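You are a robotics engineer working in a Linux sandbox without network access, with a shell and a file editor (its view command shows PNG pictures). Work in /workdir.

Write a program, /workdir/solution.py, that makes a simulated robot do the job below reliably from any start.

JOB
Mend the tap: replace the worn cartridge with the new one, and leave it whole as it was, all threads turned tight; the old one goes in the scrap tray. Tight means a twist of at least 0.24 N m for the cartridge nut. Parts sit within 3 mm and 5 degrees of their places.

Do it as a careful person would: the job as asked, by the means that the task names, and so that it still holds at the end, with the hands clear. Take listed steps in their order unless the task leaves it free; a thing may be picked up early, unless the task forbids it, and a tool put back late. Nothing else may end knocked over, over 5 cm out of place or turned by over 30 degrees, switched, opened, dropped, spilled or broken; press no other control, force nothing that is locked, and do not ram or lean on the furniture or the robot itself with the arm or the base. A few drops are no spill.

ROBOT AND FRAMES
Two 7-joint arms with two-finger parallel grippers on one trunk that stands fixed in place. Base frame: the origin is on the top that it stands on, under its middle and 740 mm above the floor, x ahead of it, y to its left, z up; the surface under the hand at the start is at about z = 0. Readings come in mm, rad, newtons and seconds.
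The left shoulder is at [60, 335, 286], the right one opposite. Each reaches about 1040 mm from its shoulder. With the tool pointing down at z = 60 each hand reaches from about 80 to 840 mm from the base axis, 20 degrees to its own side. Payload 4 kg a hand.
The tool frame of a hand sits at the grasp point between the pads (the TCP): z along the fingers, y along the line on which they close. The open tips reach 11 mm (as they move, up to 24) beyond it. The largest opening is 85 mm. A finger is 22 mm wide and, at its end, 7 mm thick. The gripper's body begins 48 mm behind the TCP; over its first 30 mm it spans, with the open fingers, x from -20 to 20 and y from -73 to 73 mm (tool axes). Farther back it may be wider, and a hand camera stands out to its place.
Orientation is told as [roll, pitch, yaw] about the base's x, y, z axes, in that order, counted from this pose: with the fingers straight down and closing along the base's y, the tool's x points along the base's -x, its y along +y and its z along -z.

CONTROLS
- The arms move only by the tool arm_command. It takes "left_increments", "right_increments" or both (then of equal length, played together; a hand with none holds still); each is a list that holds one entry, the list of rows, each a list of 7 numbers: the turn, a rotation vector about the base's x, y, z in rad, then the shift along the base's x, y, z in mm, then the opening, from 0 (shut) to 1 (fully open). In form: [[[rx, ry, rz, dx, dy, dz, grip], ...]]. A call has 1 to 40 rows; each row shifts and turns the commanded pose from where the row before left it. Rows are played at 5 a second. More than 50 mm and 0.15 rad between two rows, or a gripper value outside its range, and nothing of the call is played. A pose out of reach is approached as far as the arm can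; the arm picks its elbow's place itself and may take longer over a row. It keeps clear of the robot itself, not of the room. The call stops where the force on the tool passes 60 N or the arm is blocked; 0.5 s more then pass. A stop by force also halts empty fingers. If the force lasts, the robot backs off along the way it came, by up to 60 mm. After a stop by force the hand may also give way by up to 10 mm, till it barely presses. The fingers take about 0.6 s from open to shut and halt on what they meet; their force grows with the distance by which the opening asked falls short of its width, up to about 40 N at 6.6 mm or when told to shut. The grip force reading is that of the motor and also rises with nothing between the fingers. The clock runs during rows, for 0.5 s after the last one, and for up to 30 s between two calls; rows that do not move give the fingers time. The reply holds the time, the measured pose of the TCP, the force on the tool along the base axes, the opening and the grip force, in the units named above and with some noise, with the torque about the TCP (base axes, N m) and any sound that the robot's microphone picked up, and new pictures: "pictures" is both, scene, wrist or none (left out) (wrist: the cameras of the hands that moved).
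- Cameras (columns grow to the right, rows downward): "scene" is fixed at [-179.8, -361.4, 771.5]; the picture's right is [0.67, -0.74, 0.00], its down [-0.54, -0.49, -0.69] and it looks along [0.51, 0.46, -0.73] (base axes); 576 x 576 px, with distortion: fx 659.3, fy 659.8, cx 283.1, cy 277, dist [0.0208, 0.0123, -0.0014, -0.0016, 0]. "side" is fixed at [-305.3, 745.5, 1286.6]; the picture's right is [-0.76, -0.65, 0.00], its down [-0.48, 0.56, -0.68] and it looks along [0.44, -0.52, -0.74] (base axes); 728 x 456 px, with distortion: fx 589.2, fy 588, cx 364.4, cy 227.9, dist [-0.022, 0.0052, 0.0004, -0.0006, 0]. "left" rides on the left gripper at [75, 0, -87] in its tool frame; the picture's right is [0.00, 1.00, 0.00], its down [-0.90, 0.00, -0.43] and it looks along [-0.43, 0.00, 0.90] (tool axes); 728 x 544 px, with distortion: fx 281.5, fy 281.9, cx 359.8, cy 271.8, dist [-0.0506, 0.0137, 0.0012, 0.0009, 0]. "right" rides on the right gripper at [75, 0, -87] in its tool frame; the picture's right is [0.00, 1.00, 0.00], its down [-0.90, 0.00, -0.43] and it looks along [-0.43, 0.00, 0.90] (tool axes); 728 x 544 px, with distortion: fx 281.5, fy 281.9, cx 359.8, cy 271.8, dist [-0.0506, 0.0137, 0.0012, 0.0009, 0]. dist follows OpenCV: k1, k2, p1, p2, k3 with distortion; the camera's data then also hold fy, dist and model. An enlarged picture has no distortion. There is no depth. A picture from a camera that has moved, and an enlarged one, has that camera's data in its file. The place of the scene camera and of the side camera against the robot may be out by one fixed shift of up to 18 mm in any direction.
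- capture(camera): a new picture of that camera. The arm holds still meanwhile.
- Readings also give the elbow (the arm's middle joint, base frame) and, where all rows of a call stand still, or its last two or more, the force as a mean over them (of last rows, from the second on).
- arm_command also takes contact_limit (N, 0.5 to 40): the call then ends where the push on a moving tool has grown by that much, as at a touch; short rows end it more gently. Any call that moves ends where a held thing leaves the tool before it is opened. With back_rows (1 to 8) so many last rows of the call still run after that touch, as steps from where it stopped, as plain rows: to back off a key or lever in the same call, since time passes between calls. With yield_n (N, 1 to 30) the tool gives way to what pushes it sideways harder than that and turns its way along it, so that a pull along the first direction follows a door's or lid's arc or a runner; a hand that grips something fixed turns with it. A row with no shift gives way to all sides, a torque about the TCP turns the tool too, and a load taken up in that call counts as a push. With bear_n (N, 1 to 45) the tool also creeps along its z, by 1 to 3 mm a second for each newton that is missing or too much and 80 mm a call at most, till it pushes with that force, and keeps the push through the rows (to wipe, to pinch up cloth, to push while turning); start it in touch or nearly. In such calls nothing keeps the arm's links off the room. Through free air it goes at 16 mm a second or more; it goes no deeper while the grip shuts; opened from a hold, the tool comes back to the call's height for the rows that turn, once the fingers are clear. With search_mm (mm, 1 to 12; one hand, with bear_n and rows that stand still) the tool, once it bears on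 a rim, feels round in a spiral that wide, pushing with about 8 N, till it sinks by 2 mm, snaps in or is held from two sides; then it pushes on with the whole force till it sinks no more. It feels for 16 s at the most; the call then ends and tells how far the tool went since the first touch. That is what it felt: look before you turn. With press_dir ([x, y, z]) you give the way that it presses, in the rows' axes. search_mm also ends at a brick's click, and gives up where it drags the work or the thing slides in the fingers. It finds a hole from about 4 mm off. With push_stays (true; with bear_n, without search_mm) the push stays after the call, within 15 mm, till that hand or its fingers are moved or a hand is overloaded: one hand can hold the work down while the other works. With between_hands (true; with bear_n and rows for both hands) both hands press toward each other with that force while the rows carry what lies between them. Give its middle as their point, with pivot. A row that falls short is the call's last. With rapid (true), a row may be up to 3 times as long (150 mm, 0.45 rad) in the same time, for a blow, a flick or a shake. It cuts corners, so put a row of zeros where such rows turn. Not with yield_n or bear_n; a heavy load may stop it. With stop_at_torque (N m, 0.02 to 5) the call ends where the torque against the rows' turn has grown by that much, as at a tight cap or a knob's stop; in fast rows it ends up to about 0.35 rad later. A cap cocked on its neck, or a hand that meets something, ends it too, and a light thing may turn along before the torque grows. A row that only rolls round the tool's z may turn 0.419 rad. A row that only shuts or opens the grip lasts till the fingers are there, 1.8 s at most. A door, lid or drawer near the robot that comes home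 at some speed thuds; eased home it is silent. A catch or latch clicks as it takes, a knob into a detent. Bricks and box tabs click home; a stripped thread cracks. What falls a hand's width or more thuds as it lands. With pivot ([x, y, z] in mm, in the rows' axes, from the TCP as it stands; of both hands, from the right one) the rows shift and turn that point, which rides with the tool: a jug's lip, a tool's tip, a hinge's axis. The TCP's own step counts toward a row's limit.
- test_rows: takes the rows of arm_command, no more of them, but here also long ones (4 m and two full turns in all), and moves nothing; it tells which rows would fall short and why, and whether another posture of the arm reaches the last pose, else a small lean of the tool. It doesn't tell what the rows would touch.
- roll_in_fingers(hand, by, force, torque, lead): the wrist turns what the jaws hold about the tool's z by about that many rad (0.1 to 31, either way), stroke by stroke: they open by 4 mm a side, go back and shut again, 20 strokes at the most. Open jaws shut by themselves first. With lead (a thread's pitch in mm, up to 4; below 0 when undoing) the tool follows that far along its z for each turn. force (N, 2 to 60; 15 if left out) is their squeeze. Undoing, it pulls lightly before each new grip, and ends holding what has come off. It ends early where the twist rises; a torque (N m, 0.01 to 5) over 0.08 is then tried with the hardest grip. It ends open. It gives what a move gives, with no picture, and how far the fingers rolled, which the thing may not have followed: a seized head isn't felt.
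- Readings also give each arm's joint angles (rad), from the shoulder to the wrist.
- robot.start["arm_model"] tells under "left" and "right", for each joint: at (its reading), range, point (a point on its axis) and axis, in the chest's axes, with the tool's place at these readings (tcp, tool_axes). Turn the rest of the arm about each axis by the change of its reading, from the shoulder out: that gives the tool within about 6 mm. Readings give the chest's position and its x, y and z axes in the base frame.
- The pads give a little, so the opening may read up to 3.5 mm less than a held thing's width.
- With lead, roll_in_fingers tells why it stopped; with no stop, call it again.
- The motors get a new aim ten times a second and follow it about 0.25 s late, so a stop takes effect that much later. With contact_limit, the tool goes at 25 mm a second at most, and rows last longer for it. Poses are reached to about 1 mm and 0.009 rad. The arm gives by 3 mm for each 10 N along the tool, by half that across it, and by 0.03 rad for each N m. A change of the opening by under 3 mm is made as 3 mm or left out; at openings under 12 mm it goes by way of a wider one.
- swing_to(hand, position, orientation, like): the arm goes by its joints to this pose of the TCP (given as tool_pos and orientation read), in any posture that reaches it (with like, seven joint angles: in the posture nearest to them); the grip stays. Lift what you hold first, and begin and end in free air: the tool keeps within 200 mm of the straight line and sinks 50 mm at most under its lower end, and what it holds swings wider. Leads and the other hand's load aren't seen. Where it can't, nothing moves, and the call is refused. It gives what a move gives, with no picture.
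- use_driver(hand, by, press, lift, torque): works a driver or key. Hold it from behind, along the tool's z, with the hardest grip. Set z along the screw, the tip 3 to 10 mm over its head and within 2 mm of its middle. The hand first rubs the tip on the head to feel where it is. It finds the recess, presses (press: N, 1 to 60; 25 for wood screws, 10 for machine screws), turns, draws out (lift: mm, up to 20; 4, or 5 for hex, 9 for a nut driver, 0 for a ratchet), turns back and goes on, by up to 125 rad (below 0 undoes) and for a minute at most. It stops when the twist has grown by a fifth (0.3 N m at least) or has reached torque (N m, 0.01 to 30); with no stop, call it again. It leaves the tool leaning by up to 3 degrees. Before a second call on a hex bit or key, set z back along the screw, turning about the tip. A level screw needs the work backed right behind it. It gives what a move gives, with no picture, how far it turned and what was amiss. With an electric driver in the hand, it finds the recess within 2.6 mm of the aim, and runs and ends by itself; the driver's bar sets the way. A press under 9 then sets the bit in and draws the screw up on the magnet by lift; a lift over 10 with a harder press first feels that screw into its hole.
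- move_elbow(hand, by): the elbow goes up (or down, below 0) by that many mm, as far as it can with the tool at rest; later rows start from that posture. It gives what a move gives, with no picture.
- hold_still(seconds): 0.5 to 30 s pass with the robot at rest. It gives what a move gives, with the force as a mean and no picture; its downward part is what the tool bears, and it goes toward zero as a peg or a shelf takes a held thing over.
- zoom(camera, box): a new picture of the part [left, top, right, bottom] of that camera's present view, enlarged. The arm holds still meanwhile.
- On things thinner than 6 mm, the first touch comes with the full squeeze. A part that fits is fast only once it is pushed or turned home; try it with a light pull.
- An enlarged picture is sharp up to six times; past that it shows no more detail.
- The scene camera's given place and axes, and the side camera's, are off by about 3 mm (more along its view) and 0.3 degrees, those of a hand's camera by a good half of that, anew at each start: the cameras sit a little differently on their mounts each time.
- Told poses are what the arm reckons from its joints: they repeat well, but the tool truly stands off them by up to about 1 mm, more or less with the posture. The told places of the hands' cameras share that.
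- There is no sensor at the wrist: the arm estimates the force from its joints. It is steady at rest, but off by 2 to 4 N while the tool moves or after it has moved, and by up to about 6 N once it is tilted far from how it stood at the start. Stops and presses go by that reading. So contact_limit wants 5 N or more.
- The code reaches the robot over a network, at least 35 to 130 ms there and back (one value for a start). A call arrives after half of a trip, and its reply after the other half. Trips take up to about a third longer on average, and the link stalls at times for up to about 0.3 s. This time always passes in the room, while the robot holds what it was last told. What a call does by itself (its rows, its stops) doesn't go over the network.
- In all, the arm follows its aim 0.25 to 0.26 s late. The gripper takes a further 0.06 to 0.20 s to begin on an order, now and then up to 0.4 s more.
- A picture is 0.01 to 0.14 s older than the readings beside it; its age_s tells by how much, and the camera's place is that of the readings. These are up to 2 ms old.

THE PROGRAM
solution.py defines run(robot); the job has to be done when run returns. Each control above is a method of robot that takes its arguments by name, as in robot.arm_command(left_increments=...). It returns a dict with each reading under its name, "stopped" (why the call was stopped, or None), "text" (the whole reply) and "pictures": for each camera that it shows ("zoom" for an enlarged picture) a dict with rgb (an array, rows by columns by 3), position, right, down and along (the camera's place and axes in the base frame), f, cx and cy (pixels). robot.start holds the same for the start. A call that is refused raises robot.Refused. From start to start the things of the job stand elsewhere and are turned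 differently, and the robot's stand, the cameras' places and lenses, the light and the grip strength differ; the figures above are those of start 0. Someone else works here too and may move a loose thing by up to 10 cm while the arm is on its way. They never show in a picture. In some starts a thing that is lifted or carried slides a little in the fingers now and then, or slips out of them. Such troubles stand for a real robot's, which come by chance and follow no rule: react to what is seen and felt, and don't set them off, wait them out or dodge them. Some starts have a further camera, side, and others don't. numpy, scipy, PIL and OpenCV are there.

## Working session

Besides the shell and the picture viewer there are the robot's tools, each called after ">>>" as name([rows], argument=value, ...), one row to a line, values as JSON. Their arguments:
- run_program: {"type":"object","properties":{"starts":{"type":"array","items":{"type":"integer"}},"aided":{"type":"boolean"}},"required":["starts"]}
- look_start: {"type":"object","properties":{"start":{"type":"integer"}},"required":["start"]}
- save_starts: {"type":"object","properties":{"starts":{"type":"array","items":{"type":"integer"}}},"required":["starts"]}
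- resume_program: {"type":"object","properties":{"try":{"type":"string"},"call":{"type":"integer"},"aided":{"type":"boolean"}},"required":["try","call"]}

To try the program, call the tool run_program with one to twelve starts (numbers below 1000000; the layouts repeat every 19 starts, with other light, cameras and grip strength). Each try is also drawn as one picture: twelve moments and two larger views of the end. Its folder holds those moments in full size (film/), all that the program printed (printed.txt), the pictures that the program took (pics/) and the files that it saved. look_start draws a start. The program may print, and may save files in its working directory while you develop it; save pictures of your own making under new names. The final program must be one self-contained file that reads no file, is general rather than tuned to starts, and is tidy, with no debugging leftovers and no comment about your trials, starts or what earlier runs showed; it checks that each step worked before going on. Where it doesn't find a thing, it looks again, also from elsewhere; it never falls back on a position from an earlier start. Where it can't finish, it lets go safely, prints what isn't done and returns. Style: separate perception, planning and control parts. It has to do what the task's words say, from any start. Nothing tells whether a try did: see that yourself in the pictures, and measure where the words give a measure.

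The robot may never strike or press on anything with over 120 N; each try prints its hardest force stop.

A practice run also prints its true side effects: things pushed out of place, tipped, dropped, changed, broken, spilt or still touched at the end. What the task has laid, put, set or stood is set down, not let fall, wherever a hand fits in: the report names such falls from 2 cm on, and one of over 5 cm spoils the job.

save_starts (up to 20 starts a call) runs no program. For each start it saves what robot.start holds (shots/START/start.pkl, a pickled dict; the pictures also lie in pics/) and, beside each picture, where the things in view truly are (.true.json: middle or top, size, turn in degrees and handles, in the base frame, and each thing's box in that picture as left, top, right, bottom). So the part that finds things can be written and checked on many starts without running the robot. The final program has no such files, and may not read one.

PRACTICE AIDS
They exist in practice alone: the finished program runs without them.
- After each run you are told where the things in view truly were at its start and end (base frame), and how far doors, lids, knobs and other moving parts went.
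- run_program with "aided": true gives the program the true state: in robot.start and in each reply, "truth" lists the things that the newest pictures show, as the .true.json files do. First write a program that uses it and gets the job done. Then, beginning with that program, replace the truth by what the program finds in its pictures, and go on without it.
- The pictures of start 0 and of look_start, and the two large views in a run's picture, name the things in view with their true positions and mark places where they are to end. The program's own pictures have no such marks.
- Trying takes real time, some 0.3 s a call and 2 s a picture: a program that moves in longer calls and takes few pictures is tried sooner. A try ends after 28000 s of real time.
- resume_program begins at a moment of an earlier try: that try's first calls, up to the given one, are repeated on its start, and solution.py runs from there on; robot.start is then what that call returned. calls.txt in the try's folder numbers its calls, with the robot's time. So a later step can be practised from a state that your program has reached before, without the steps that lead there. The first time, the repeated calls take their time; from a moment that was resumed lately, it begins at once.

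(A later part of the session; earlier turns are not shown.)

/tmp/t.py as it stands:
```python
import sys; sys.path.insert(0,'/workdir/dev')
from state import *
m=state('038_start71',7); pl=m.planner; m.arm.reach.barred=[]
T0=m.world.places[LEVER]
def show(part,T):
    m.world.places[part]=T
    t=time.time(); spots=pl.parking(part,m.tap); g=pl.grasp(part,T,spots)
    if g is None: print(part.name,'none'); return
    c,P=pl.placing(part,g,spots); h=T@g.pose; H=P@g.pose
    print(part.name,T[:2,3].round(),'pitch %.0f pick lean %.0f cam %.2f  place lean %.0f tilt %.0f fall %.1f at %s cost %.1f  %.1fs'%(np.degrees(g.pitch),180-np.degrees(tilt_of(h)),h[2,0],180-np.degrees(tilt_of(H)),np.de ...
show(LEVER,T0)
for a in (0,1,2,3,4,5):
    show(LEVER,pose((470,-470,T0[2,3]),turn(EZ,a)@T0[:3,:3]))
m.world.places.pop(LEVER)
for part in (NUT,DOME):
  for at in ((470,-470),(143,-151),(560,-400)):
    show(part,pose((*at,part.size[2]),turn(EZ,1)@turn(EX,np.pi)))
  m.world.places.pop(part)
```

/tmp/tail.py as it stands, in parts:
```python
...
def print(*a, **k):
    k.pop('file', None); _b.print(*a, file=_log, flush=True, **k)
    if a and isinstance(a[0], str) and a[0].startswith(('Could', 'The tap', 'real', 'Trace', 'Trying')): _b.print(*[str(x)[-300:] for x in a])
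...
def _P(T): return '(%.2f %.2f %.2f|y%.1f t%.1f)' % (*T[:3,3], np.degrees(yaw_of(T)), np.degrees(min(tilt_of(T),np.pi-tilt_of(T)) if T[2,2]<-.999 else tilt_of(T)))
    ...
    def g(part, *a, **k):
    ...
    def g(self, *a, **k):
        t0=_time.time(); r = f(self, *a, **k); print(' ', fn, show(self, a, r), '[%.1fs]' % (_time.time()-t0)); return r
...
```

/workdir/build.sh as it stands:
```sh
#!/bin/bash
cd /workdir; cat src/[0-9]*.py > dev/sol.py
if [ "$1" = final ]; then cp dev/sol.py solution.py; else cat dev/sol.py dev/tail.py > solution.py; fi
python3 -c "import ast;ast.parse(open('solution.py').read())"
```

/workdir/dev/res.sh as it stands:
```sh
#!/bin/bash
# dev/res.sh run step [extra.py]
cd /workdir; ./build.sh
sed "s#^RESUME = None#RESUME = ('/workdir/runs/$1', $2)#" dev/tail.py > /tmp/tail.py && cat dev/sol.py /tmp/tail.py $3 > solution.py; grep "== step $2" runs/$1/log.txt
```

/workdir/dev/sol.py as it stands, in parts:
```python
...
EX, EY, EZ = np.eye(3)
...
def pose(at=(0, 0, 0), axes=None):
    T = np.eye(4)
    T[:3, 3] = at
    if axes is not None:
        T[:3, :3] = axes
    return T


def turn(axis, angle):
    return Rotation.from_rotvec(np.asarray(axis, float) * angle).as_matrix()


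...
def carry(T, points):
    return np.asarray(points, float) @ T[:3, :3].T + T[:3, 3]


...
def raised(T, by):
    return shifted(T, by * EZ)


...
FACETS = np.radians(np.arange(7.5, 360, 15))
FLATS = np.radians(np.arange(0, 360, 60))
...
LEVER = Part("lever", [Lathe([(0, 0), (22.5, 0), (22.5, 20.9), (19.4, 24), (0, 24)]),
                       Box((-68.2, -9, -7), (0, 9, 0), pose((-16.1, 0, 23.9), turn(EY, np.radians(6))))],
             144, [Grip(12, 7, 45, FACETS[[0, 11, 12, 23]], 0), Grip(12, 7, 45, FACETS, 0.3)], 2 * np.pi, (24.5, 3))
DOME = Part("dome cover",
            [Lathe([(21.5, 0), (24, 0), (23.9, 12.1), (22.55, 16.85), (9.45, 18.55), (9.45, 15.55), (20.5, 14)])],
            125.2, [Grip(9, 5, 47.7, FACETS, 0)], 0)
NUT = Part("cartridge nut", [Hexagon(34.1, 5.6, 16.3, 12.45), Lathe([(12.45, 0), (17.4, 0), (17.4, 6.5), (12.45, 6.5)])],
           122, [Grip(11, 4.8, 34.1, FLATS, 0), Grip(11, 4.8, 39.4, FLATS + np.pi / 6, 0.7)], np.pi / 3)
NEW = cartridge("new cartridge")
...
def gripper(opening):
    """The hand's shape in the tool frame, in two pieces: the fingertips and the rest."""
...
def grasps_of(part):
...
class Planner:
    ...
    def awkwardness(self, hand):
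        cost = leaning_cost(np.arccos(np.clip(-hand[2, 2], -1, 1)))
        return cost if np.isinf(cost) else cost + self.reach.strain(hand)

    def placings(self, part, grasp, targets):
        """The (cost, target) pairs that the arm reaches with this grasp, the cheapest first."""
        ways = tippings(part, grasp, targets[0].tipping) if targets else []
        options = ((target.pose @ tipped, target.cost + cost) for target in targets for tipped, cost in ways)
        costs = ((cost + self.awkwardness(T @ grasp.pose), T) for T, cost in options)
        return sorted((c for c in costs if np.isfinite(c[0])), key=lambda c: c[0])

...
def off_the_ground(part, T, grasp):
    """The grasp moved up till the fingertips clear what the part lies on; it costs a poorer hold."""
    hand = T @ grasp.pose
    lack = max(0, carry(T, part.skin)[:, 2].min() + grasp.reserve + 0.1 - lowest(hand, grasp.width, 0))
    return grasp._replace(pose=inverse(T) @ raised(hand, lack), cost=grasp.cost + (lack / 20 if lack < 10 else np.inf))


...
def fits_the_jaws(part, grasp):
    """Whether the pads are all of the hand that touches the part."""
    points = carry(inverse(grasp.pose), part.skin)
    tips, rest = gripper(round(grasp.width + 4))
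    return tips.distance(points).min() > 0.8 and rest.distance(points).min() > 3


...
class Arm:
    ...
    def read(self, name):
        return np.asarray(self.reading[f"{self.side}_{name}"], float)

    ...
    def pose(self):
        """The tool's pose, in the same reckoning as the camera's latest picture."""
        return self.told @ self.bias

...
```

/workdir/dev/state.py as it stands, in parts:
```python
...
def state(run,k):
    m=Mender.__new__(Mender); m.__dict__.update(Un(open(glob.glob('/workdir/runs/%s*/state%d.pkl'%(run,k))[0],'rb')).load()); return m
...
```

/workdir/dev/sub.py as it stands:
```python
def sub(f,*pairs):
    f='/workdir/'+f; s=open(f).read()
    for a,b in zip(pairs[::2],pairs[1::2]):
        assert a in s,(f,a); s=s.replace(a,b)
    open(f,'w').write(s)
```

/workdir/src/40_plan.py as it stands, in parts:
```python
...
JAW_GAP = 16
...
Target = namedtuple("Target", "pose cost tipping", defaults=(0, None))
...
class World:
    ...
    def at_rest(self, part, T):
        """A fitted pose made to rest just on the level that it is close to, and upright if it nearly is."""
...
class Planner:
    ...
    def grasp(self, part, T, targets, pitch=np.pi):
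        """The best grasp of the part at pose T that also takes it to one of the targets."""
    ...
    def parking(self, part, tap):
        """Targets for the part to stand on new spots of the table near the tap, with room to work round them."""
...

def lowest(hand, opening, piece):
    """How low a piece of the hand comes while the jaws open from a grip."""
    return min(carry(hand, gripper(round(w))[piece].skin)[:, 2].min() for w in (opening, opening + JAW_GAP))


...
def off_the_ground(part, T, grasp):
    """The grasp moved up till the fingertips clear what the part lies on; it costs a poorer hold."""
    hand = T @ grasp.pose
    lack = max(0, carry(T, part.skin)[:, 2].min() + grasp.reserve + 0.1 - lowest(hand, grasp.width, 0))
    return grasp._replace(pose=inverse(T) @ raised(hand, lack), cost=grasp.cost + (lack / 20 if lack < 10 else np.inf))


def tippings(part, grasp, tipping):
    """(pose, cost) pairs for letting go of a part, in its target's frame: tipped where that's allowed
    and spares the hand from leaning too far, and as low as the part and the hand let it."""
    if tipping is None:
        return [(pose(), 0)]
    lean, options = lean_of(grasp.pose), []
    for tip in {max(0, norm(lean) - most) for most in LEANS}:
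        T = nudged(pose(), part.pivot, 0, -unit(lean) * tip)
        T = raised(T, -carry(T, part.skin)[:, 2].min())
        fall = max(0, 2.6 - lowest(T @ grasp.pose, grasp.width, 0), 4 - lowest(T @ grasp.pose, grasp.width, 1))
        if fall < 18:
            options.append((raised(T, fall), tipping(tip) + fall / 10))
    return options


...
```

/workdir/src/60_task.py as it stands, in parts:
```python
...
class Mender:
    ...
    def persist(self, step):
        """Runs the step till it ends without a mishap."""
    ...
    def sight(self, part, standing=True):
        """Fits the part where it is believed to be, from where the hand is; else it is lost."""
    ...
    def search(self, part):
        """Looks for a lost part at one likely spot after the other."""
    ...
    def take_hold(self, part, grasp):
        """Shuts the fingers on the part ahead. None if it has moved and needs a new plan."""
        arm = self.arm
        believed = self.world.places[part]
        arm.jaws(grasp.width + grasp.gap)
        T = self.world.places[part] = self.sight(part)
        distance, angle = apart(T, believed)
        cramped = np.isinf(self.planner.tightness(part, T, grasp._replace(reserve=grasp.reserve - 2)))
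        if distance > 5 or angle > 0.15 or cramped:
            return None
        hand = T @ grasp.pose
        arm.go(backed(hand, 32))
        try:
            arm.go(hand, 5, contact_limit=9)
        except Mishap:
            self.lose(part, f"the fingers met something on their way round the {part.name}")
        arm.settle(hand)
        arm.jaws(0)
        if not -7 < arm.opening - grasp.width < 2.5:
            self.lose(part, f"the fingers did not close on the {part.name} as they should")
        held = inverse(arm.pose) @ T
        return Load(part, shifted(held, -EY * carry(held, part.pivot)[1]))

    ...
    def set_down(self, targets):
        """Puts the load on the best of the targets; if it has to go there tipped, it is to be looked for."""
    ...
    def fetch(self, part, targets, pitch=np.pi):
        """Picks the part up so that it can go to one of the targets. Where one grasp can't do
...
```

View /workdir/runs/041_start71/film.png

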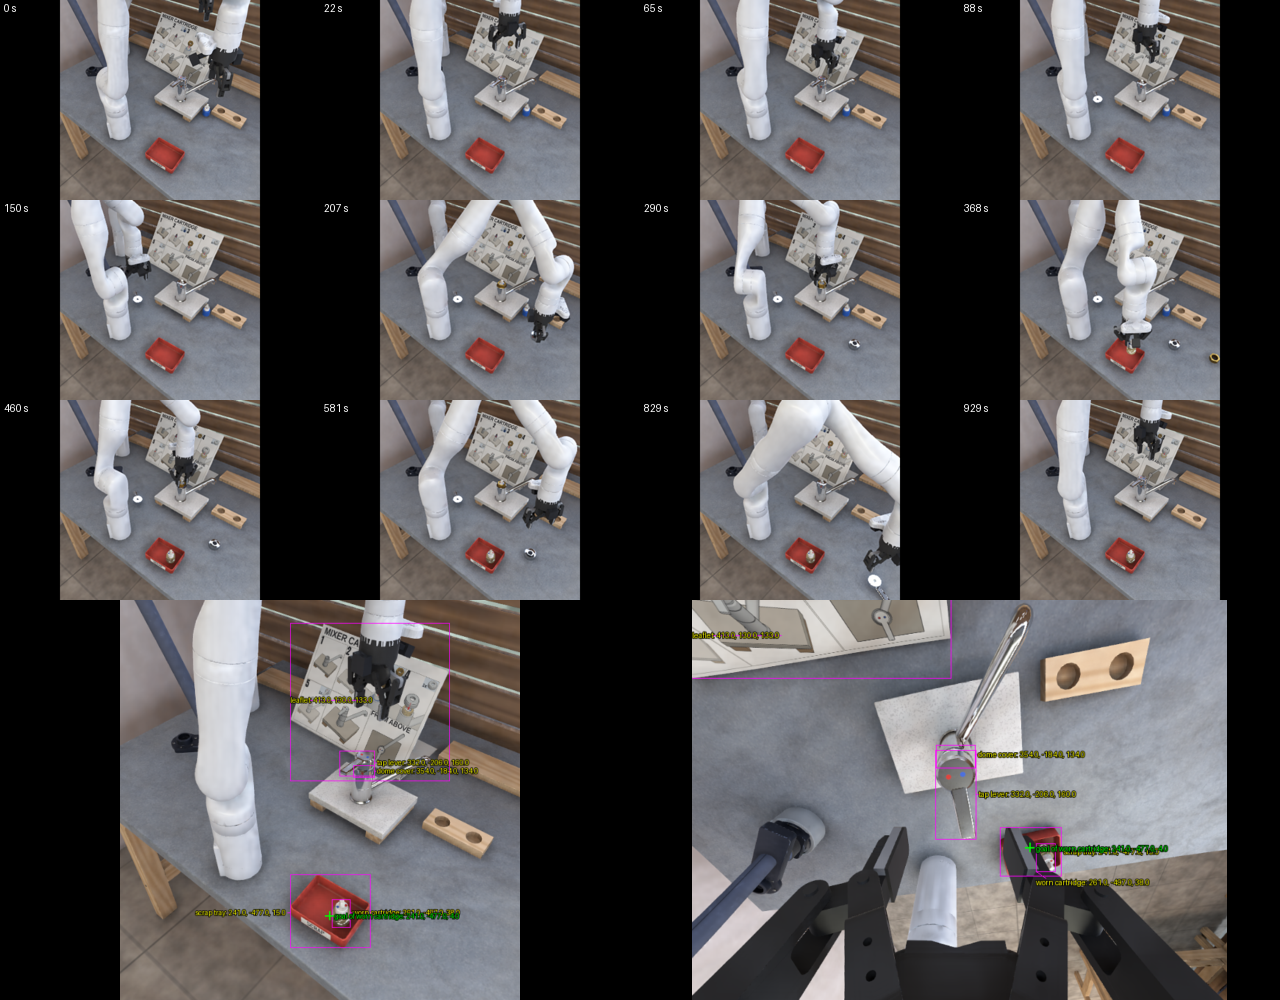

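```bash
cd /workdir && cut -c1-260 runs/041_start71/log.txt | sed -n '1,14p;/#8 near/,/#10 anyhow/p'; cat dev/troubles.py | head -30
```

```text
  grasp ('LEVER', None) [0.0s]
  parking (95, [(454, -444, 0.5), (494, -484, 0.8), (454, -524, 0.9)]) [0.1s]
  grasp ('LEVER', ('w45 p129 c0.4', '(151.95 -158.96 25.58|y138.6 t127.0)')) [1.0s]
    t676 r arm_ {} (318.16 -509.41 379.79|y145.5 t0.2) w60.2 F[ 2.4  0.4 -0.5] q[-2.67 -0.06 -1.93  1.6  -0.06  1.52  0.14]  
    t682 r swin {'position': [318.1629583254089, -509.41278580077943, 379.7883307971292], 'orientation': [0, 0, np.float64(2.6813027287374394)], 'like': [np.float64(-0.6012899248523539), 0.1, 0, np.float64(1.602), 0, np.float64(1.5156106217749052), np.float64(
    t688 r arm_ {} (186.84 -191.15 60.72|y139.0 t126.8) w60.2 F[1.9 2.1 0.6] q[-0.42  0.94 -0.44  2.29 -0.33  0.73 -0.35]  
    t689 r arm_ {} (187.14 -191.25 61.32|y139.0 t127.1) w60.2 F[2.2 2.  0.6] q[-0.42  0.93 -0.44  2.3  -0.33  0.73 -0.36]  
  #1 near LEVER (142.42 -150.90 25.01|y101.3 t175.9) s=0.71  [0.1s]
  grasp ('LEVER', None) [0.0s]
  parking (95, [(454, -444, 0.5), (494, -484, 0.8), (454, -524, 0.9)]) [0.0s]
  grasp ('LEVER', ('w45 p150 c1.1', '(143.86 -143.72 26.32|y-101.1 t153.8)')) [1.1s]
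    t692 r move {'by': 300} (186.90 -191.82 61.11|y139.1 t127.0) w60.2 F[ 2.7  3.2 -0.2] q[-0.26  0.88 -0.22  2.3  -0.52  0.81 -0.12]  ['right hand out of reach, approached as far as the arm can: row 1']
    t698 r arm_ {} (149.60 -117.92 79.76|y-101.4 t153.8) w60.2 F[ 0.5 -0.3  0.3] q[ 0.87  0.64 -0.48  2.1   0.33  0.96 -0.21]  
    t699 r arm_ {} (149.50 -117.82 79.96|y-101.3 t153.8) w52.8 F[ 1.  -0.4  0.4] q[ 0.87  0.64 -0.48  2.1   0.33  0.96 -0.21]  
  #8 near LEVER (476.87 -614.45 26.15|y-69.5 t175.5) s=0.71  [0.1s]
    t836 r arm_ {} (495.80 -581.91 44.04|y-122.3 t126.3) w61.1 F[1.3 1.1 1.5] q[0.01 1.09 0.14 1.41 0.74 1.23 0.58]  
    t838 r arm_ {'contact_limit': 9} (482.90 -605.00 26.14|y-121.8 t126.0) w61.1 F[2.2 0.3 1.8] q[-0.01  1.11  0.17  1.46  0.78  1.16  0.56]  
    t838 r arm_ {} (483.30 -604.90 25.54|y-121.8 t126.0) w61.1 F[2.1 0.1 1.3] q[-0.01  1.12  0.17  1.46  0.78  1.16  0.56]  
    t840 r arm_ {} (483.20 -604.50 25.94|y-121.8 t126.3) w44.5 F[1.6 1.8 1.7] q[-0.01  1.11  0.16  1.46  0.78  1.16  0.56]  
    t843 r arm_ {} (483.50 -604.90 85.85|y-121.8 t126.4) w44.5 F[ 1.   2.1 -0.8] q[-0.01  1.    0.16  1.48  0.77  1.22  0.63]  
  #9 held LEVER (477.07 -615.44 84.87|y-69.4 t175.9) s=0.74 moved [0.   0.02 0.68] [ 0.04  0.62 -0.09] [0.2s]
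    t846 r arm_ {} (508.62 -567.90 85.20|y-175.2 t117.4) w0.0 F[0.2 0.6 1.4] q[ 0.21  1.18  0.45  1.25  0.52  1.38 -0.4 ] stopped in row 12 (right hand): the held thing left the tool; the commanded pose is now the measured 
Trying again: the lever has slipped out of the fingers.
    t847 r arm_ {} (508.62 -567.90 85.10|y-175.2 t117.4) w30.1 F[0.4 0.3 1.5] q[ 0.21  1.18  0.45  1.25  0.52  1.38 -0.4 ]  
    t849 r arm_ {} (537.71 -523.20 112.90|y-175.0 t117.4) w30.1 F[0.5 2.1 4.4] q[ 0.25  1.18  0.44  1.11  0.49  1.54 -0.36]  
    t850 r arm_ {} (537.72 -523.40 112.90|y-175.2 t117.4) w85.0 F[0.5 2.2 4.5] q[ 0.25  1.18  0.44  1.11  0.49  1.54 -0.36]  
    t857 r arm_ {} (356.22 -185.72 329.82|y69.3 t0.5) w85.0 F[2.  1.8 2.3] q[ 1.04  0.05  0.63  1.75 -0.04  1.36 -2.33]  
    t862 r arm_ {} (356.09 -185.28 329.90|y-153.0 t0.0) w85.0 F[ 1.4  0.6 -0.5] q[ 0.88  0.05  0.46  1.74 -0.02  1.36  0.05]  
    t867 r arm_ {} (355.77 -185.27 330.09|y-15.3 t0.3) w85.0 F[ 2.4  0.6 -0.5] q[ 0.74  0.04  0.31  1.75 -0.01  1.35  2.44]  
    t876 r arm_ {} (574.87 -644.36 329.77|y42.2 t0.4) w85.0 F[ 0.4  2.4 -0.2] q[-0.23  0.9   1.23  0.66 -0.89  1.9  -1.51]  
    t879 r arm_ {} (557.98 -729.82 144.77|y3.4 t0.1) w85.0 F[-0.6 -0.4 -1.4] q[-0.28  1.13  1.23  0.95 -1.02  1.57 -1.93]  
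    t882 r move {'by': 300} (557.87 -729.39 144.44|y3.5 t0.1) w85.0 F[ 1.5  1.2 -1.1] q[-0.53  0.94  0.38  0.93 -0.31  1.32 -2.24]  ['right hand out of reach, approached as far as the arm can: row 1']
    t887 r arm_ {} (557.07 -732.26 145.44|y141.6 t0.1) w85.0 F[ 2.5  0.8 -0.9] q[-0.73  0.93 -0.13  0.92  0.11  1.3  -0.05]  
    t891 r arm_ {} (557.15 -729.64 144.76|y-104.0 t0.3) w85.0 F[ 1.3 -0.6 -0.4] q[-0.88  0.98 -0.55  0.92  0.47  1.34  1.77]  
  #10 anyhow LEVER (582.57 -722.47 -0.51|y-9.1 t0.4) s=0.58  [1.8s]
import glob,re,sys
for f in sorted(glob.glob('/workdir/runs/*/log.txt')):
    if f.split('/')[3][:3]<(sys.argv[1] if sys.argv[1:] else '000'): continue
    L=open(f).read().split('\n')
    for i,l in enumerate(L):
        if l.startswith(('Trying','Could not set')) and re.search('slipped|not where|did not close|met something',l):
            pos=[x for x in L[:i] if re.match(r'    t\d+',x)]
            p=lambda x: re.search(r'\(([-\d.]+) ([-\d.]+) ([-\d.]+)\|',x).groups()
            nxt=[x for x in L[i:] if 'anyhow' in x and float(re.search(r's=([\d.]+)',x).group(1))>0.47][:1]
            print(f.split('/')[3],re.sub('Trying again: the |Could not set it aside: the | of the fingers|as they should','',l)[:42],'|',[round(float(v)) for v in p(pos[-2])],'>',[round(float(v)) for v in p(pos[-1])],re.search(r'w[\d.]+',pos[-1]).group(0),'|',re.sub(r'\.\d+','',nxt[0].split('anyhow')[1].split(' s=')[0]) if nxt else None)
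```

```bash
cd /workdir && python3 - <<'EOF'
import sys; sys.path.insert(0,'dev')
from sub import sub
sub('src/40_plan.py',
'''def lowest(hand, opening, piece):
    """How low a piece of the hand comes while the jaws open from a grip."""
    return min(carry(hand, gripper(round(w))[piece].skin)[:, 2].min() for w in (opening, opening + JAW_GAP))
''','''def lowest(hand, opening):
    """How low the hand comes while the jaws open from a grip."""
    pieces = gripper(round(opening)) + gripper(round(opening + JAW_GAP))
    return hand[2, 3] + min((piece.skin @ hand[2, :3]).min() for piece in pieces)
''',
'lowest(hand, grasp.width, 0))','lowest(hand, grasp.width))',
'"""The grasp moved up till the fingertips clear what','"""The grasp moved up till the hand clears what',
'max(0, 2.6 - lowest(T @ grasp.pose, grasp.width, 0), 4 - lowest(T @ grasp.pose, grasp.width, 1))','max(0, 2.7 - lowest(T @ grasp.pose, grasp.width))')
sub('src/60_task.py','''        T = self.world.places[part] = self.sight(part)
        distance, angle''','''        T = self.world.places[part] = self.world.at_rest(part, self.sight(part))
        distance, angle''')
EOF
./build.sh; python3 /tmp/t.py
cat > /tmp/flip.py <<'EOF'
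_po = Mender.put_on; _done = []
def _flip(self, part):
    def targets():
        out = []
        for t in self.planner.parking(part, self.tap)[::12]:
            for yaw in np.arange(12) * np.pi / 6:
                for spin in ((0.13, 1.7, 3.27, 4.84) if part is LEVER else (0.13,) if part is DOME else (0,)):
                    T = pose(t.pose[:3, 3], turn(EZ, yaw) @ turn(EY, np.radians(120)) @ turn(EZ, -spin))
                    out.append(Target(raised(T, 14 - carry(T, part.skin)[:, 2].min()), t.cost))
        return out
    def step():
        ts = targets()
        if not self.fetch(part, lambda: ts): return False
        self.set_down(lambda: ts)
        self.search(part)
        _b.print('flipped', part.name, _P(self.world.places[part]))
    self.persist(step)
def _put_on(self, part):
    if part is not NEW and part not in _done:
        _done.append(part); _flip(self, part)
    _po(self, part)
Mender.put_on = _put_on
CAP = 2500
EOF
grep -c Trying runs/036_start60/log.txt; dev/res.sh 036_start60 5 /tmp/flip.py
```

```text
lever [ 143. -152.] pitch 129 pick lean 53 cam -0.80  place lean 77 tilt 52 fall 0.0 at [ 501. -555.] cost 12.6  1.1s
lever [ 470. -470.] pitch 129 pick lean 54 cam -0.81  place lean 77 tilt 52 fall 0.0 at [ 481. -575.] cost 12.7  1.8s
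lever [ 470. -470.] pitch 129 pick lean 53 cam -0.80  place lean 77 tilt 52 fall 0.0 at [ 481. -575.] cost 13.3  0.5s
lever [ 470. -470.] pitch 129 pick lean 54 cam -0.81  place lean 77 tilt 52 fall 0.0 at [ 518. -533.] cost 12.6  1.0s
lever [ 470. -470.] pitch 129 pick lean 54 cam -0.81  place lean 77 tilt 52 fall 0.0 at [ 518. -533.] cost 12.6  1.8s
lever [ 470. -470.] pitch 129 pick lean 53 cam -0.80  place lean 77 tilt 52 fall 0.0 at [ 481. -575.] cost 13.3  0.9s
lever [ 470. -470.] pitch 129 pick lean 48 cam -0.75  place lean 77 tilt 52 fall 8.5 at [ 481. -575.] cost 16.6  1.3s
cartridge nut [ 470. -470.] pitch 129 pick lean 51 cam -0.78  place lean 77 tilt 52 fall 17.4 at [ 497. -559.] cost 17.4  1.5s
cartridge nut [ 143. -151.] pitch 129 pick lean 51 cam -0.78  place lean 77 tilt 52 fall 17.4 at [ 497. -559.] cost 17.4  1.0s
cartridge nut [ 560. -400.] pitch 129 pick lean 51 cam -0.78  place lean 77 tilt 52 fall 17.1 at [ 497. -559.] cost 17.4  1.8s
dome cover [ 470. -470.] pitch 129 pick lean 51 cam -0.78  place lean 77 tilt 52 fall 11.1 at [ 498. -559.] cost 16.8  1.7s
dome cover [ 143. -151.] pitch 129 pick lean 51 cam -0.78  place lean 77 tilt 52 fall 11.1 at [ 498. -559.] cost 16.8  0.9s
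dome cover [ 560. -400.] pitch 129 pick lean 51 cam -0.78  place lean 77 tilt 52 fall 11.1 at [ 498. -559.] cost 16.8  3.0s
0
== step 5 done (put in the new cartridge) call 195 t=292
```

>>> resume_program(try="036_start60", call=195)

```text
start 60: the program ran to its end; ended at 542 s after 219 calls; force stops 0; side effects: none; picture: runs/042_start60/film.png
truly, at the start (base frame, mm): new cartridge middle [441.0, -275.0, 34.0], turned 19.0 degrees; dome cover middle [354.0, -184.0, 134.0], turned -45.0 degrees; tap lever middle [331.0, -206.0, 160.0], turned -45.0 degrees; scrap top [264.0, -486.0, 4.0], turned -63.0 degrees; scrap tray middle [264.0, -486.0, 15.0], turned -63.0 degrees; leaflet middle [390.0, 123.0, 133.0], turned -31.0 degrees
truly, at the end (base frame, mm): new cartridge middle [354.0, -184.0, 121.0], turned -45.0 degrees; cartridge nut middle [453.0, -604.0, 8.0], turned -120.0 degrees; dome cover middle [594.0, -523.0, 9.0], turned -90.0 degrees; tap lever middle [422.0, -444.0, 16.0], turned -90.0 degrees; worn cartridge middle [263.0, -488.0, 38.0], turned -17.0 degrees; scrap top [264.0, -486.0, 4.0], turned -63.0 degrees; scrap tray middle [264.0, -486.0, 15.0], turned -63.0 degrees; leaflet middle [390.0, 123.0, 133.0], turned -31.0 degrees
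Could not screw the nut tight: it did not work in 10 tries.
real 565s cpu 34s calls 149 mem 178 MB
```

```bash
cd /workdir && cut -c1-200 runs/042_start60/log.txt | grep -v "^    t.*arm_ {}" | head -70
```

```text
  parking (96, [(494, -644, 1.6), (414, -644, 1.7), (454, -684, 1.9)]) [0.1s]
  grasp ('NUT', None) [1.5s]
  parking (96, [(494, -644, 1.6), (414, -644, 1.7), (454, -684, 1.9)]) [0.0s]
  grasp ('NUT', ('w34 p0 c0.0', '(453.19 -604.34 29.37|y150.3 t0.0)')) [0.1s]
  #1 standing NUT (453.24 -604.38 0.00|y-29.7 t0.0) s=0.75  [0.2s]
    t303 r arm_ {'contact_limit': 9} (452.20 -604.46 29.33|y150.5 t0.0) w50.1 F[ 2.1  1.7 -1.8] q[-0.39  0.78  0.35  1.75 -0.39  0.68  0.44]  
  #2 held NUT (453.58 -603.96 61.13|y-29.8 t0.7) s=0.73 moved [ 0.63 -0.06 -1.  ] [-0.   -0.38  0.01] [0.4s]
  #3 held NUT (493.39 -644.34 60.38|y-29.8 t0.0) s=0.71 moved [-0.01 -0.02 -0.  ] [ 0.   -0.01  0.1 ] [0.3s]
    t313 r arm_ {'contact_limit': 12} (492.00 -644.32 40.01|y149.5 t0.5) w33.9 F[ 2.6  0.8 -1.2] q[-0.41  0.85  0.39  1.54 -0.4   0.83  0.41]  
  #4 held NUT (492.69 -644.65 11.80|y-30.3 t0.0) s=0.73 moved [ 0.01 -0.01 -0.02] [0.01 0.06 0.03] [0.3s]
    t318 r arm_ {'contact_limit': 6} (493.32 -643.64 29.70|y149.8 t0.1) w33.9 F[ 1.3  1.2 -1.6] q[-0.41  0.87  0.38  1.54 -0.4   0.81  0.41] stopped in row 8 (right hand): the force on the tool change
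  lower_to 1.29 (493.90 -643.96 1.29|y-30.1 t0.0) [4.7s]
  #5 standing NUT (493.87 -643.82 0.00|y-30.1 t0.0) s=0.74  [0.3s]
  parking (96, [(454, -604, 1.3), (414, -644, 1.7), (454, -684, 1.9)]) [0.0s]
  grasp ('NUT', None) [1.3s]
  parking (96, [(454, -604, 1.3), (414, -644, 1.7), (454, -684, 1.9)]) [0.0s]
  grasp ('NUT', ('w34 p0 c0.0', '(493.87 -643.82 29.37|y149.9 t0.0)')) [0.1s]
  #6 standing NUT (493.64 -643.91 0.00|y-30.1 t0.0) s=0.74  [0.3s]
    t327 r arm_ {'contact_limit': 9} (493.08 -644.15 28.74|y150.3 t0.2) w50.1 F[ 3.5  0.6 -1. ] q[-0.41  0.87  0.37  1.53 -0.38  0.81  0.41]  
  #7 held NUT (494.64 -643.09 61.58|y-30.2 t0.4) s=0.71 moved [ 0.2  -0.06 -1.13] [-0.02 -0.51 -0.06] [0.3s]
  #8 held NUT (453.23 -603.90 59.95|y-30.0 t0.0) s=0.72 moved [ 0.   -0.02  0.  ] [-0.01 -0.02 -0.05] [0.4s]
    t337 r arm_ {'contact_limit': 12} (453.42 -604.12 40.16|y149.8 t0.5) w33.9 F[ 1.9  0.3 -0.5] q[-0.38  0.76  0.37  1.75 -0.41  0.7   0.44]  
  #9 held NUT (453.35 -604.58 11.99|y-30.2 t0.0) s=0.72 moved [ 0.02 -0.   -0.04] [-0.    0.09  0.09] [0.4s]
    t342 r arm_ {'contact_limit': 6} (453.63 -603.92 29.27|y149.8 t0.5) w33.9 F[2.2 0.5 4.4] q[-0.38  0.78  0.36  1.75 -0.41  0.68  0.45]  
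  lower_to 1.09 (453.96 -603.85 1.09|y-30.1 t0.0) [5.7s]
  #10 standing NUT (453.43 -603.58 0.00|y-30.2 t0.0) s=0.75  [0.2s]
  parking (96, [(494, -644, 1.6), (414, -644, 1.7), (454, -684, 1.9)]) [0.0s]
  grasp ('NUT', None) [1.3s]
  parking (96, [(494, -644, 1.6), (414, -644, 1.7), (454, -684, 1.9)]) [0.0s]
  grasp ('NUT', ('w34 p0 c0.0', '(453.43 -603.58 29.37|y149.8 t0.0)')) [0.1s]
  #11 standing NUT (453.58 -603.57 0.00|y-30.1 t0.0) s=0.76  [0.2s]
    t351 r arm_ {'contact_limit': 9} (453.08 -603.78 28.93|y149.8 t0.0) w50.1 F[ 2.1 -0.3 -1.4] q[-0.39  0.78  0.35  1.75 -0.4   0.69  0.43]  
  #12 held NUT (453.57 -602.92 61.34|y-30.3 t0.4) s=0.73 moved [ 0.7  -0.06 -1.25] [-0.03 -0.49  0.19] [0.4s]
  #13 held NUT (493.25 -643.69 59.85|y-29.9 t0.0) s=0.71 moved [-0.   -0.02  0.02] [-0.02 -0.    0.11] [0.4s]
    t362 r arm_ {'contact_limit': 12} (492.56 -644.62 40.15|y150.4 t1.1) w33.9 F[ 1.6  0.7 -0.3] q[-0.41  0.84  0.38  1.55 -0.4   0.81  0.43]  
  #14 held NUT (492.80 -644.79 12.03|y-30.0 t0.0) s=0.72 moved [ 0.01 -0.01 -0.01] [-0.01  0.02  0.06] [0.3s]
    t366 r arm_ {'contact_limit': 6} (493.63 -644.40 29.51|y150.4 t0.8) w33.9 F[2.4 0.5 2. ] q[-0.41  0.86  0.38  1.55 -0.4   0.79  0.43]  
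  lower_to 1.23 (493.69 -644.47 1.23|y-30.0 t0.0) [4.4s]
  #15 standing NUT (493.16 -644.55 0.00|y-30.2 t0.0) s=0.76  [0.2s]
  parking (96, [(454, -604, 1.3), (414, -644, 1.7), (454, -684, 1.9)]) [0.0s]
  grasp ('NUT', None) [1.1s]
  parking (96, [(454, -604, 1.3), (414, -644, 1.7), (454, -684, 1.9)]) [0.0s]
  grasp ('NUT', ('w34 p0 c0.0', '(493.16 -644.55 29.37|y149.8 t0.0)')) [0.1s]
  #16 standing NUT (493.30 -644.36 0.00|y-30.3 t0.0) s=0.74  [0.3s]
    t375 r arm_ {'contact_limit': 9} (493.50 -644.07 29.31|y149.7 t0.0) w50.1 F[ 2.7  0.4 -1.4] q[-0.41  0.87  0.37  1.53 -0.39  0.81  0.41]  
  #17 held NUT (493.05 -644.64 61.35|y-29.7 t0.5) s=0.72 moved [ 0.43 -0.06 -1.54] [-0.02 -0.69 -0.64] [0.3s]
  #18 held NUT (453.20 -604.00 60.20|y-30.2 t0.0) s=0.72 moved [-0.   -0.03  0.02] [-0.01  0.01 -0.01] [0.3s]
    t385 r arm_ {'contact_limit': 12} (452.50 -603.74 39.79|y149.7 t0.5) w33.9 F[ 0.9  1.5 -1.3] q[-0.38  0.76  0.37  1.75 -0.4   0.7   0.43]  
  #19 held NUT (453.20 -603.86 12.18|y-30.3 t0.0) s=0.72 moved [ 0.03 -0.01 -0.04] [-0.    0.07  0.12] [0.3s]
    t389 r arm_ {'contact_limit': 6} (452.87 -604.19 29.53|y150.2 t0.5) w33.9 F[ 0.4  0.6 -0.5] q[-0.39  0.78  0.35  1.76 -0.41  0.67  0.45] stopped in row 8 (right hand): the force on the tool change
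  lower_to 1.58 (453.50 -604.35 1.58|y-29.8 t0.0) [4.7s]
  #20 standing NUT (453.20 -604.33 0.00|y-29.8 t0.0) s=0.78  [0.3s]
  parking (96, [(494, -644, 1.6), (414, -644, 1.7), (454, -684, 1.9)]) [0.0s]
  grasp ('NUT', None) [1.6s]
  parking (96, [(494, -644, 1.6), (414, -644, 1.7), (454, -684, 1.9)]) [0.0s]
  grasp ('NUT', ('w34 p0 c0.0', '(453.20 -604.33 29.37|y150.2 t0.0)')) [0.1s]
  #21 standing NUT (453.13 -604.68 0.00|y-29.8 t0.0) s=0.76  [0.2s]
    t399 r arm_ {'contact_limit': 9} (452.54 -604.33 28.85|y150.1 t0.0) w50.1 F[ 2.4  0.4 -2. ] q[-0.39  0.78  0.35  1.75 -0.39  0.68  0.43]  
  #22 held NUT (452.91 -604.50 61.08|y-29.7 t0.4) s=0.72 moved [ 0.14 -0.06 -0.59] [-0.02 -0.44 -0.08] [0.3s]
  #23 held NUT (492.89 -644.72 60.01|y-29.9 t0.4) s=0.71 moved [ 0.01 -0.02 -0.  ] [-0.02 -0.01  0.06] [0.3s]
    t410 r arm_ {'contact_limit': 12} (493.20 -644.53 39.47|y149.6 t0.4) w33.9 F[ 1.7  0.1 -0.9] q[-0.42  0.85  0.37  1.53 -0.39  0.83  0.41]  
  #24 held NUT (493.86 -644.47 11.19|y-30.5 t0.0) s=0.73 moved [ 0.03 -0.01 -0.05] [-0.01  0.07  0.07] [0.3s]
    t414 r arm_ {'contact_limit': 6} (492.69 -644.27 29.80|y150.1 t0.5) w33.9 F[ 1.5  0.8 -0.4] q[-0.42  0.86  0.36  1.54 -0.39  0.8   0.42] stopped in row 8 (right hand): the force on the tool change
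  lower_to 1.39 (493.16 -644.27 1.39|y-29.9 t0.0) [5.6s]
  #25 standing NUT (492.71 -644.28 0.00|y-29.9 t0.0) s=0.77  [0.3s]
  parking (96, [(454, -604, 1.3), (414, -644, 1.7), (454, -684, 1.9)]) [0.0s]
  grasp ('NUT', None) [1.3s]
  parking (96, [(454, -604, 1.3), (414, -644, 1.7), (454, -684, 1.9)]) [0.0s]
  grasp ('NUT', ('w34 p0 c0.0', '(492.71 -644.28 29.37|y150.1 t0.0)')) [0.1s]
  #26 standing NUT (492.90 -644.21 0.00|y-29.9 t0.0) s=0.76  [0.2s]
```

```bash
cd /workdir && cat > /tmp/t2.py <<'EOF'
import sys; sys.path.insert(0,'/workdir/dev')
from state import *
m=state('036_start60',5); pl=m.planner; m.arm.reach.barred=[]
for part in (NUT,DOME,LEVER):
  for tilt,up in ((120,14),(120,25),(120,35)):
    out=[]
    for t in pl.parking(part,m.tap)[::12]:
        for yaw in np.arange(12)*np.pi/6:
            for spin in ((0.131, 1.702, 3.272, 4.843) if part is LEVER else (0.131,) if part is DOME else (0,)):
                T = pose(t.pose[:3, 3], turn(EZ, yaw) @ turn(EY, np.radians(tilt)) @ turn(EZ, -spin))
                out.append(Target(raised(T, up - carry(T, part.skin)[:, 2].min()), t.cost))
    T=m.world.places[part]; g=pl.grasp(part,T,out)
    print(part.name,tilt,up,g and np.degrees(g.pitch))
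EOF
python3 /tmp/t2.py
```

```text
cartridge nut 120 14 None
cartridge nut 120 25 None
cartridge nut 120 35 None
dome cover 120 14 None
dome cover 120 25 None
dome cover 120 35 None
lever 120 14 45.0
lever 120 25 45.0
lever 120 35 45.0
```

```bash
cd /workdir && cat >> /tmp/t2.py <<'EOF'
part=NUT; T=m.world.places[part]; out=[]
for t in pl.parking(part,m.tap)[::12]:
    for yaw in np.arange(12)*np.pi/6:
        P = pose(t.pose[:3, 3], turn(EZ, yaw) @ turn(EY, np.radians(120)))
        out.append(Target(raised(P, 25 - carry(P, part.skin)[:, 2].min()), t.cost))
for g in grasps_of(part):
    if abs(np.degrees(g.pitch)-45)<1 and g.reserve>2 and g.width<35:
        g=off_the_ground(part,T,g); ps=pl.placings(part,g,out)
        print('%.2f aw %.2f fits %s'%(g.cost,pl.awkwardness(T@g.pose),fits_the_jaws(part,g)),why(pl,part,T,g),len(ps), ps and why(pl,part,ps[0][1],g))
EOF
python3 /tmp/t2.py | tail -12
```

```text
0.14 aw inf fits True ([[4.2, 0.7], [2.6, 0.7]], 5.3, 'hov inf', False, 'tight inf') 12 ([[32.0, 3.1], [31.4, 3.1]], 4.2, 'hov 0.2', True, 'tight 2.74')
0.14 aw inf fits True ([[4.2, 24.9], [2.6, 23.8]], -641.8, 'hov inf', False, 'tight inf') 0 []
0.14 aw 1.18 fits True ([[4.2, -845.5], [2.6, -845.5]], -845.8, 'hov 0.0', False, 'tight inf') 0 []
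0.14 aw 1.46 fits True ([[4.2, 24.9], [2.6, 23.8]], 18.3, 'hov 0.3', True, 'tight 0.01') 0 []
0.14 aw 1.18 fits True ([[4.2, -816.7], [2.6, -816.7]], -820.2, 'hov 0.1', False, 'tight inf') 0 []
0.14 aw inf fits True ([[4.2, 24.9], [2.6, 23.8]], 18.3, 'hov inf', True, 'tight inf') 0 []
0.14 aw inf fits True ([[4.2, 21.1], [2.6, 21.1]], -641.6, 'hov inf', False, 'tight inf') 0 []
0.14 aw inf fits True ([[4.2, 24.9], [2.6, 23.8]], 18.3, 'hov inf', False, 'tight inf') 33 ([[32.0, -16.9], [31.4, -16.9]], -11.8, 'hov 0.0', False, 'tight inf')
0.14 aw 1.18 fits True ([[4.2, 7.3], [2.6, 7.3]], 17.2, 'hov 0.0', True, 'tight 0.60') 0 []
0.14 aw inf fits True ([[4.2, -782.1], [2.6, -782.1]], -797.0, 'hov 0.3', False, 'tight inf') 0 []
0.14 aw 1.18 fits True ([[4.2, 3.2], [2.6, 3.2]], 11.3, 'hov 0.0', True, 'tight 2.68') 0 []
0.14 aw 1.47 fits True ([[4.2, -731.8], [2.6, -731.8]], -733.5, 'hov 0.4', False, 'tight inf') 0 []
```

```bash
cd /workdir && python3 - <<'EOF'
s=open('/tmp/flip.py').read()
s=s.replace("((0.13, 1.7, 3.27, 4.84) if part is LEVER else (0.13,) if part is DOME else (0,))","(FLATS if part is NUT else FACETS[::2])").replace("14 - carry","20 - carry")
open('/tmp/flip.py','w').write(s)
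s=open('/tmp/t2.py').read().split("part=NUT;")[0]
s=s.replace("((0.131, 1.702, 3.272, 4.843) if part is LEVER else (0.131,) if part is DOME else (0,))","(FLATS if part is NUT else FACETS[::2])").replace("((120,14),(120,25),(120,35))","((120,20),)")
open('/tmp/t2.py','w').write(s)
EOF
time python3 /tmp/t2.py;  dev/res.sh 036_start60 5 /tmp/flip.py
```

```text
cartridge nut 120 20 59.99999999999999
dome cover 120 20 59.99999999999999
lever 120 20 45.0
== step 5 done (put in the new cartridge) call 195 t=292
real	0m11.738s
user	0m11.727s
sys	0m0.080s
```

>>> resume_program(try="036_start60", call=195)

```text
start 60: the program ran to its end; ended at 886 s after 351 calls; force stops 0; side effects: none; picture: runs/043_start60/film.png
truly, at the start (base frame, mm): new cartridge middle [441.0, -275.0, 34.0], turned 19.0 degrees; dome cover middle [354.0, -184.0, 134.0], turned -45.0 degrees; tap lever middle [331.0, -206.0, 160.0], turned -45.0 degrees; scrap top [264.0, -486.0, 4.0], turned -63.0 degrees; scrap tray middle [264.0, -486.0, 15.0], turned -63.0 degrees; leaflet middle [390.0, 123.0, 133.0], turned -31.0 degrees
truly, at the end (base frame, mm): new cartridge middle [353.0, -184.0, 121.0], turned -45.0 degrees; cartridge nut middle [354.0, -184.0, 130.0], turned -70.0 degrees; dome cover middle [354.0, -184.0, 134.0], turned 172.0 degrees; tap lever middle [331.0, -205.0, 160.0], turned -47.0 degrees; worn cartridge middle [263.0, -488.0, 38.0], turned -17.0 degrees; scrap top [264.0, -486.0, 4.0], turned -63.0 degrees; leaflet middle [390.0, 123.0, 133.0], turned -31.0 degrees; scrap tray middle [264.0, -486.0, 15.0], turned -63.0 degrees
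flipped cartridge nut (493.24 -619.60 16.72|y-29.4 t0.6)
flipped dome cover (565.45 -533.17 18.61|y-0.3 t0.0)
flipped lever (504.93 -423.36 26.63|y-89.4 t176.9)
The tap is mended.
real 1004s cpu 68s calls 225 mem 258 MB
```

```bash
cd /workdir && cut -c1-170 runs/043_start60/log.txt | grep -E "anyhow|grasp|lower_to|Trying|failed|== step"
```

```text
  grasp ('NUT', ('w34 p60 c0.2', '(466.92 -596.32 23.72|y30.3 t120.0)')) [2.0s]
  lower_to -2.92 (493.63 -644.31 42.28|y-48.9 t120.0) [4.1s]
  #5 anyhow NUT (493.24 -619.60 16.72|y-29.4 t0.6) s=0.64  [3.8s]
  grasp ('NUT', None) [0.0s]
  grasp ('NUT', ('w34 p129 c0.4', '(493.08 -605.32 26.19|y-89.4 t128.9)')) [1.2s]
  lower_to -1.72 (577.15 -679.21 20.35|y16.5 t56.4) [4.8s]
  #10 anyhow NUT (580.06 -669.25 0.00|y5.3 t0.3) s=0.68  [0.8s]
  grasp ('NUT', ('w34 p0 c0.0', '(580.06 -669.25 29.37|y-174.7 t0.0)')) [0.2s]
  lower_to 4.10 (354.00 -184.02 126.10|y44.8 t0.0) [5.8s]
  grasp ('NUT', ('w34 p0 c0.0', '(354.11 -183.74 156.25|y-135.2 t0.1)')) [0.2s]
== step 6 done (screw the nut tight) call 132 t=531
  grasp ('DOME', ('w48 p60 c0.3', '(598.67 -510.73 22.78|y67.5 t120.0)')) [5.3s]
  lower_to -2.31 (553.95 -564.18 45.59|y-39.7 t120.2) [2.5s]
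  #21 anyhow DOME (565.45 -533.17 18.61|y-0.3 t0.0) s=0.63  [2.0s]
  grasp ('DOME', None) [0.0s]
  grasp ('DOME', ('w48 p129 c0.2', '(567.17 -520.57 24.62|y-97.8 t129.0)')) [3.5s]
  lower_to -0.52 (536.23 -577.58 29.39|y-34.2 t50.9) [3.0s]
  #26 anyhow DOME (540.50 -556.15 0.13|y-179.7 t1.5) s=0.67  [0.6s]
  grasp ('DOME', ('w48 p0 c0.0', '(540.50 -556.15 25.36|y67.8 t0.0)')) [1.4s]
  lower_to 2.55 (353.51 -184.05 127.75|y44.7 t0.0) [6.1s]
== step 7 done (push on the dome cover) call 226 t=695
  grasp ('LEVER', ('w45 p45 c0.2', '(463.71 -443.03 25.79|y-172.2 t135.0)')) [2.8s]
  lower_to -2.04 (492.73 -483.94 106.55|y-116.2 t120.0) [2.9s]
  #36 anyhow LEVER (504.93 -423.36 25.11|y-89.4 t176.9) s=0.73  [20.1s]
  grasp ('LEVER', None) [0.0s]
  grasp ('LEVER', ('w45 p113 c0.1', '(506.80 -437.15 22.44|y-82.0 t115.9)')) [3.6s]
  lower_to -2.74 (495.00 -472.94 30.19|y-92.4 t49.0) [3.0s]
  #41 anyhow LEVER (493.27 -458.64 0.07|y-88.4 t1.7) s=0.63  [1.6s]
  grasp ('LEVER', ('w45 p0 c0.0', '(493.27 -458.64 26.79|y99.1 t0.0)')) [0.1s]
  lower_to 2.34 (353.50 -183.93 146.34|y44.5 t0.0) [4.7s]
== step 8 done (push on the lever) call 350 t=884
```

```bash
cd /workdir && ./build.sh && timeout 560 python3 dev/mc.py 3 NEWm NEW90 NUT0 NUT180 DOME180 LEVER180 2>&1 | cut -c1-400
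```

```text
NEWm {'direct': 48, 'park': 3} max 2s 
NEW90 {'park': 45, 'NONE': 6} max 5s 14[144,-80]/485 14[113,-49]/446 14[45,-49]/382 31[119,-21]/667 27[-77,-154]/350 48[121,-83]/603
NUT0 {'park': 16, 'direct': 34, 'NONE': 1} max 3s 28[250,25]/640
NUT180 {'park': 47, 'NONE': 4} max 11s 31[-99,47]/660 27[301,194]/621 39[53,-19]/535 48[53,-20]/616
DOME180 {'park': 44, 'NONE': 7} max 11s 23[71,-51]/371 31[241,78]/815 15[128,2]/445 39[71,-51]/521 41[123,69]/438 48[71,-51]/599 48[6,69]/675
LEVER180 {'park': 44, 'NONE': 7} max 6s 14[78,-8]/400 23[4,-74]/308 31[30,182]/820 26[-98,72]/208 41[58,-22]/392 44[55,-11]/381 48[61,49]/681
```

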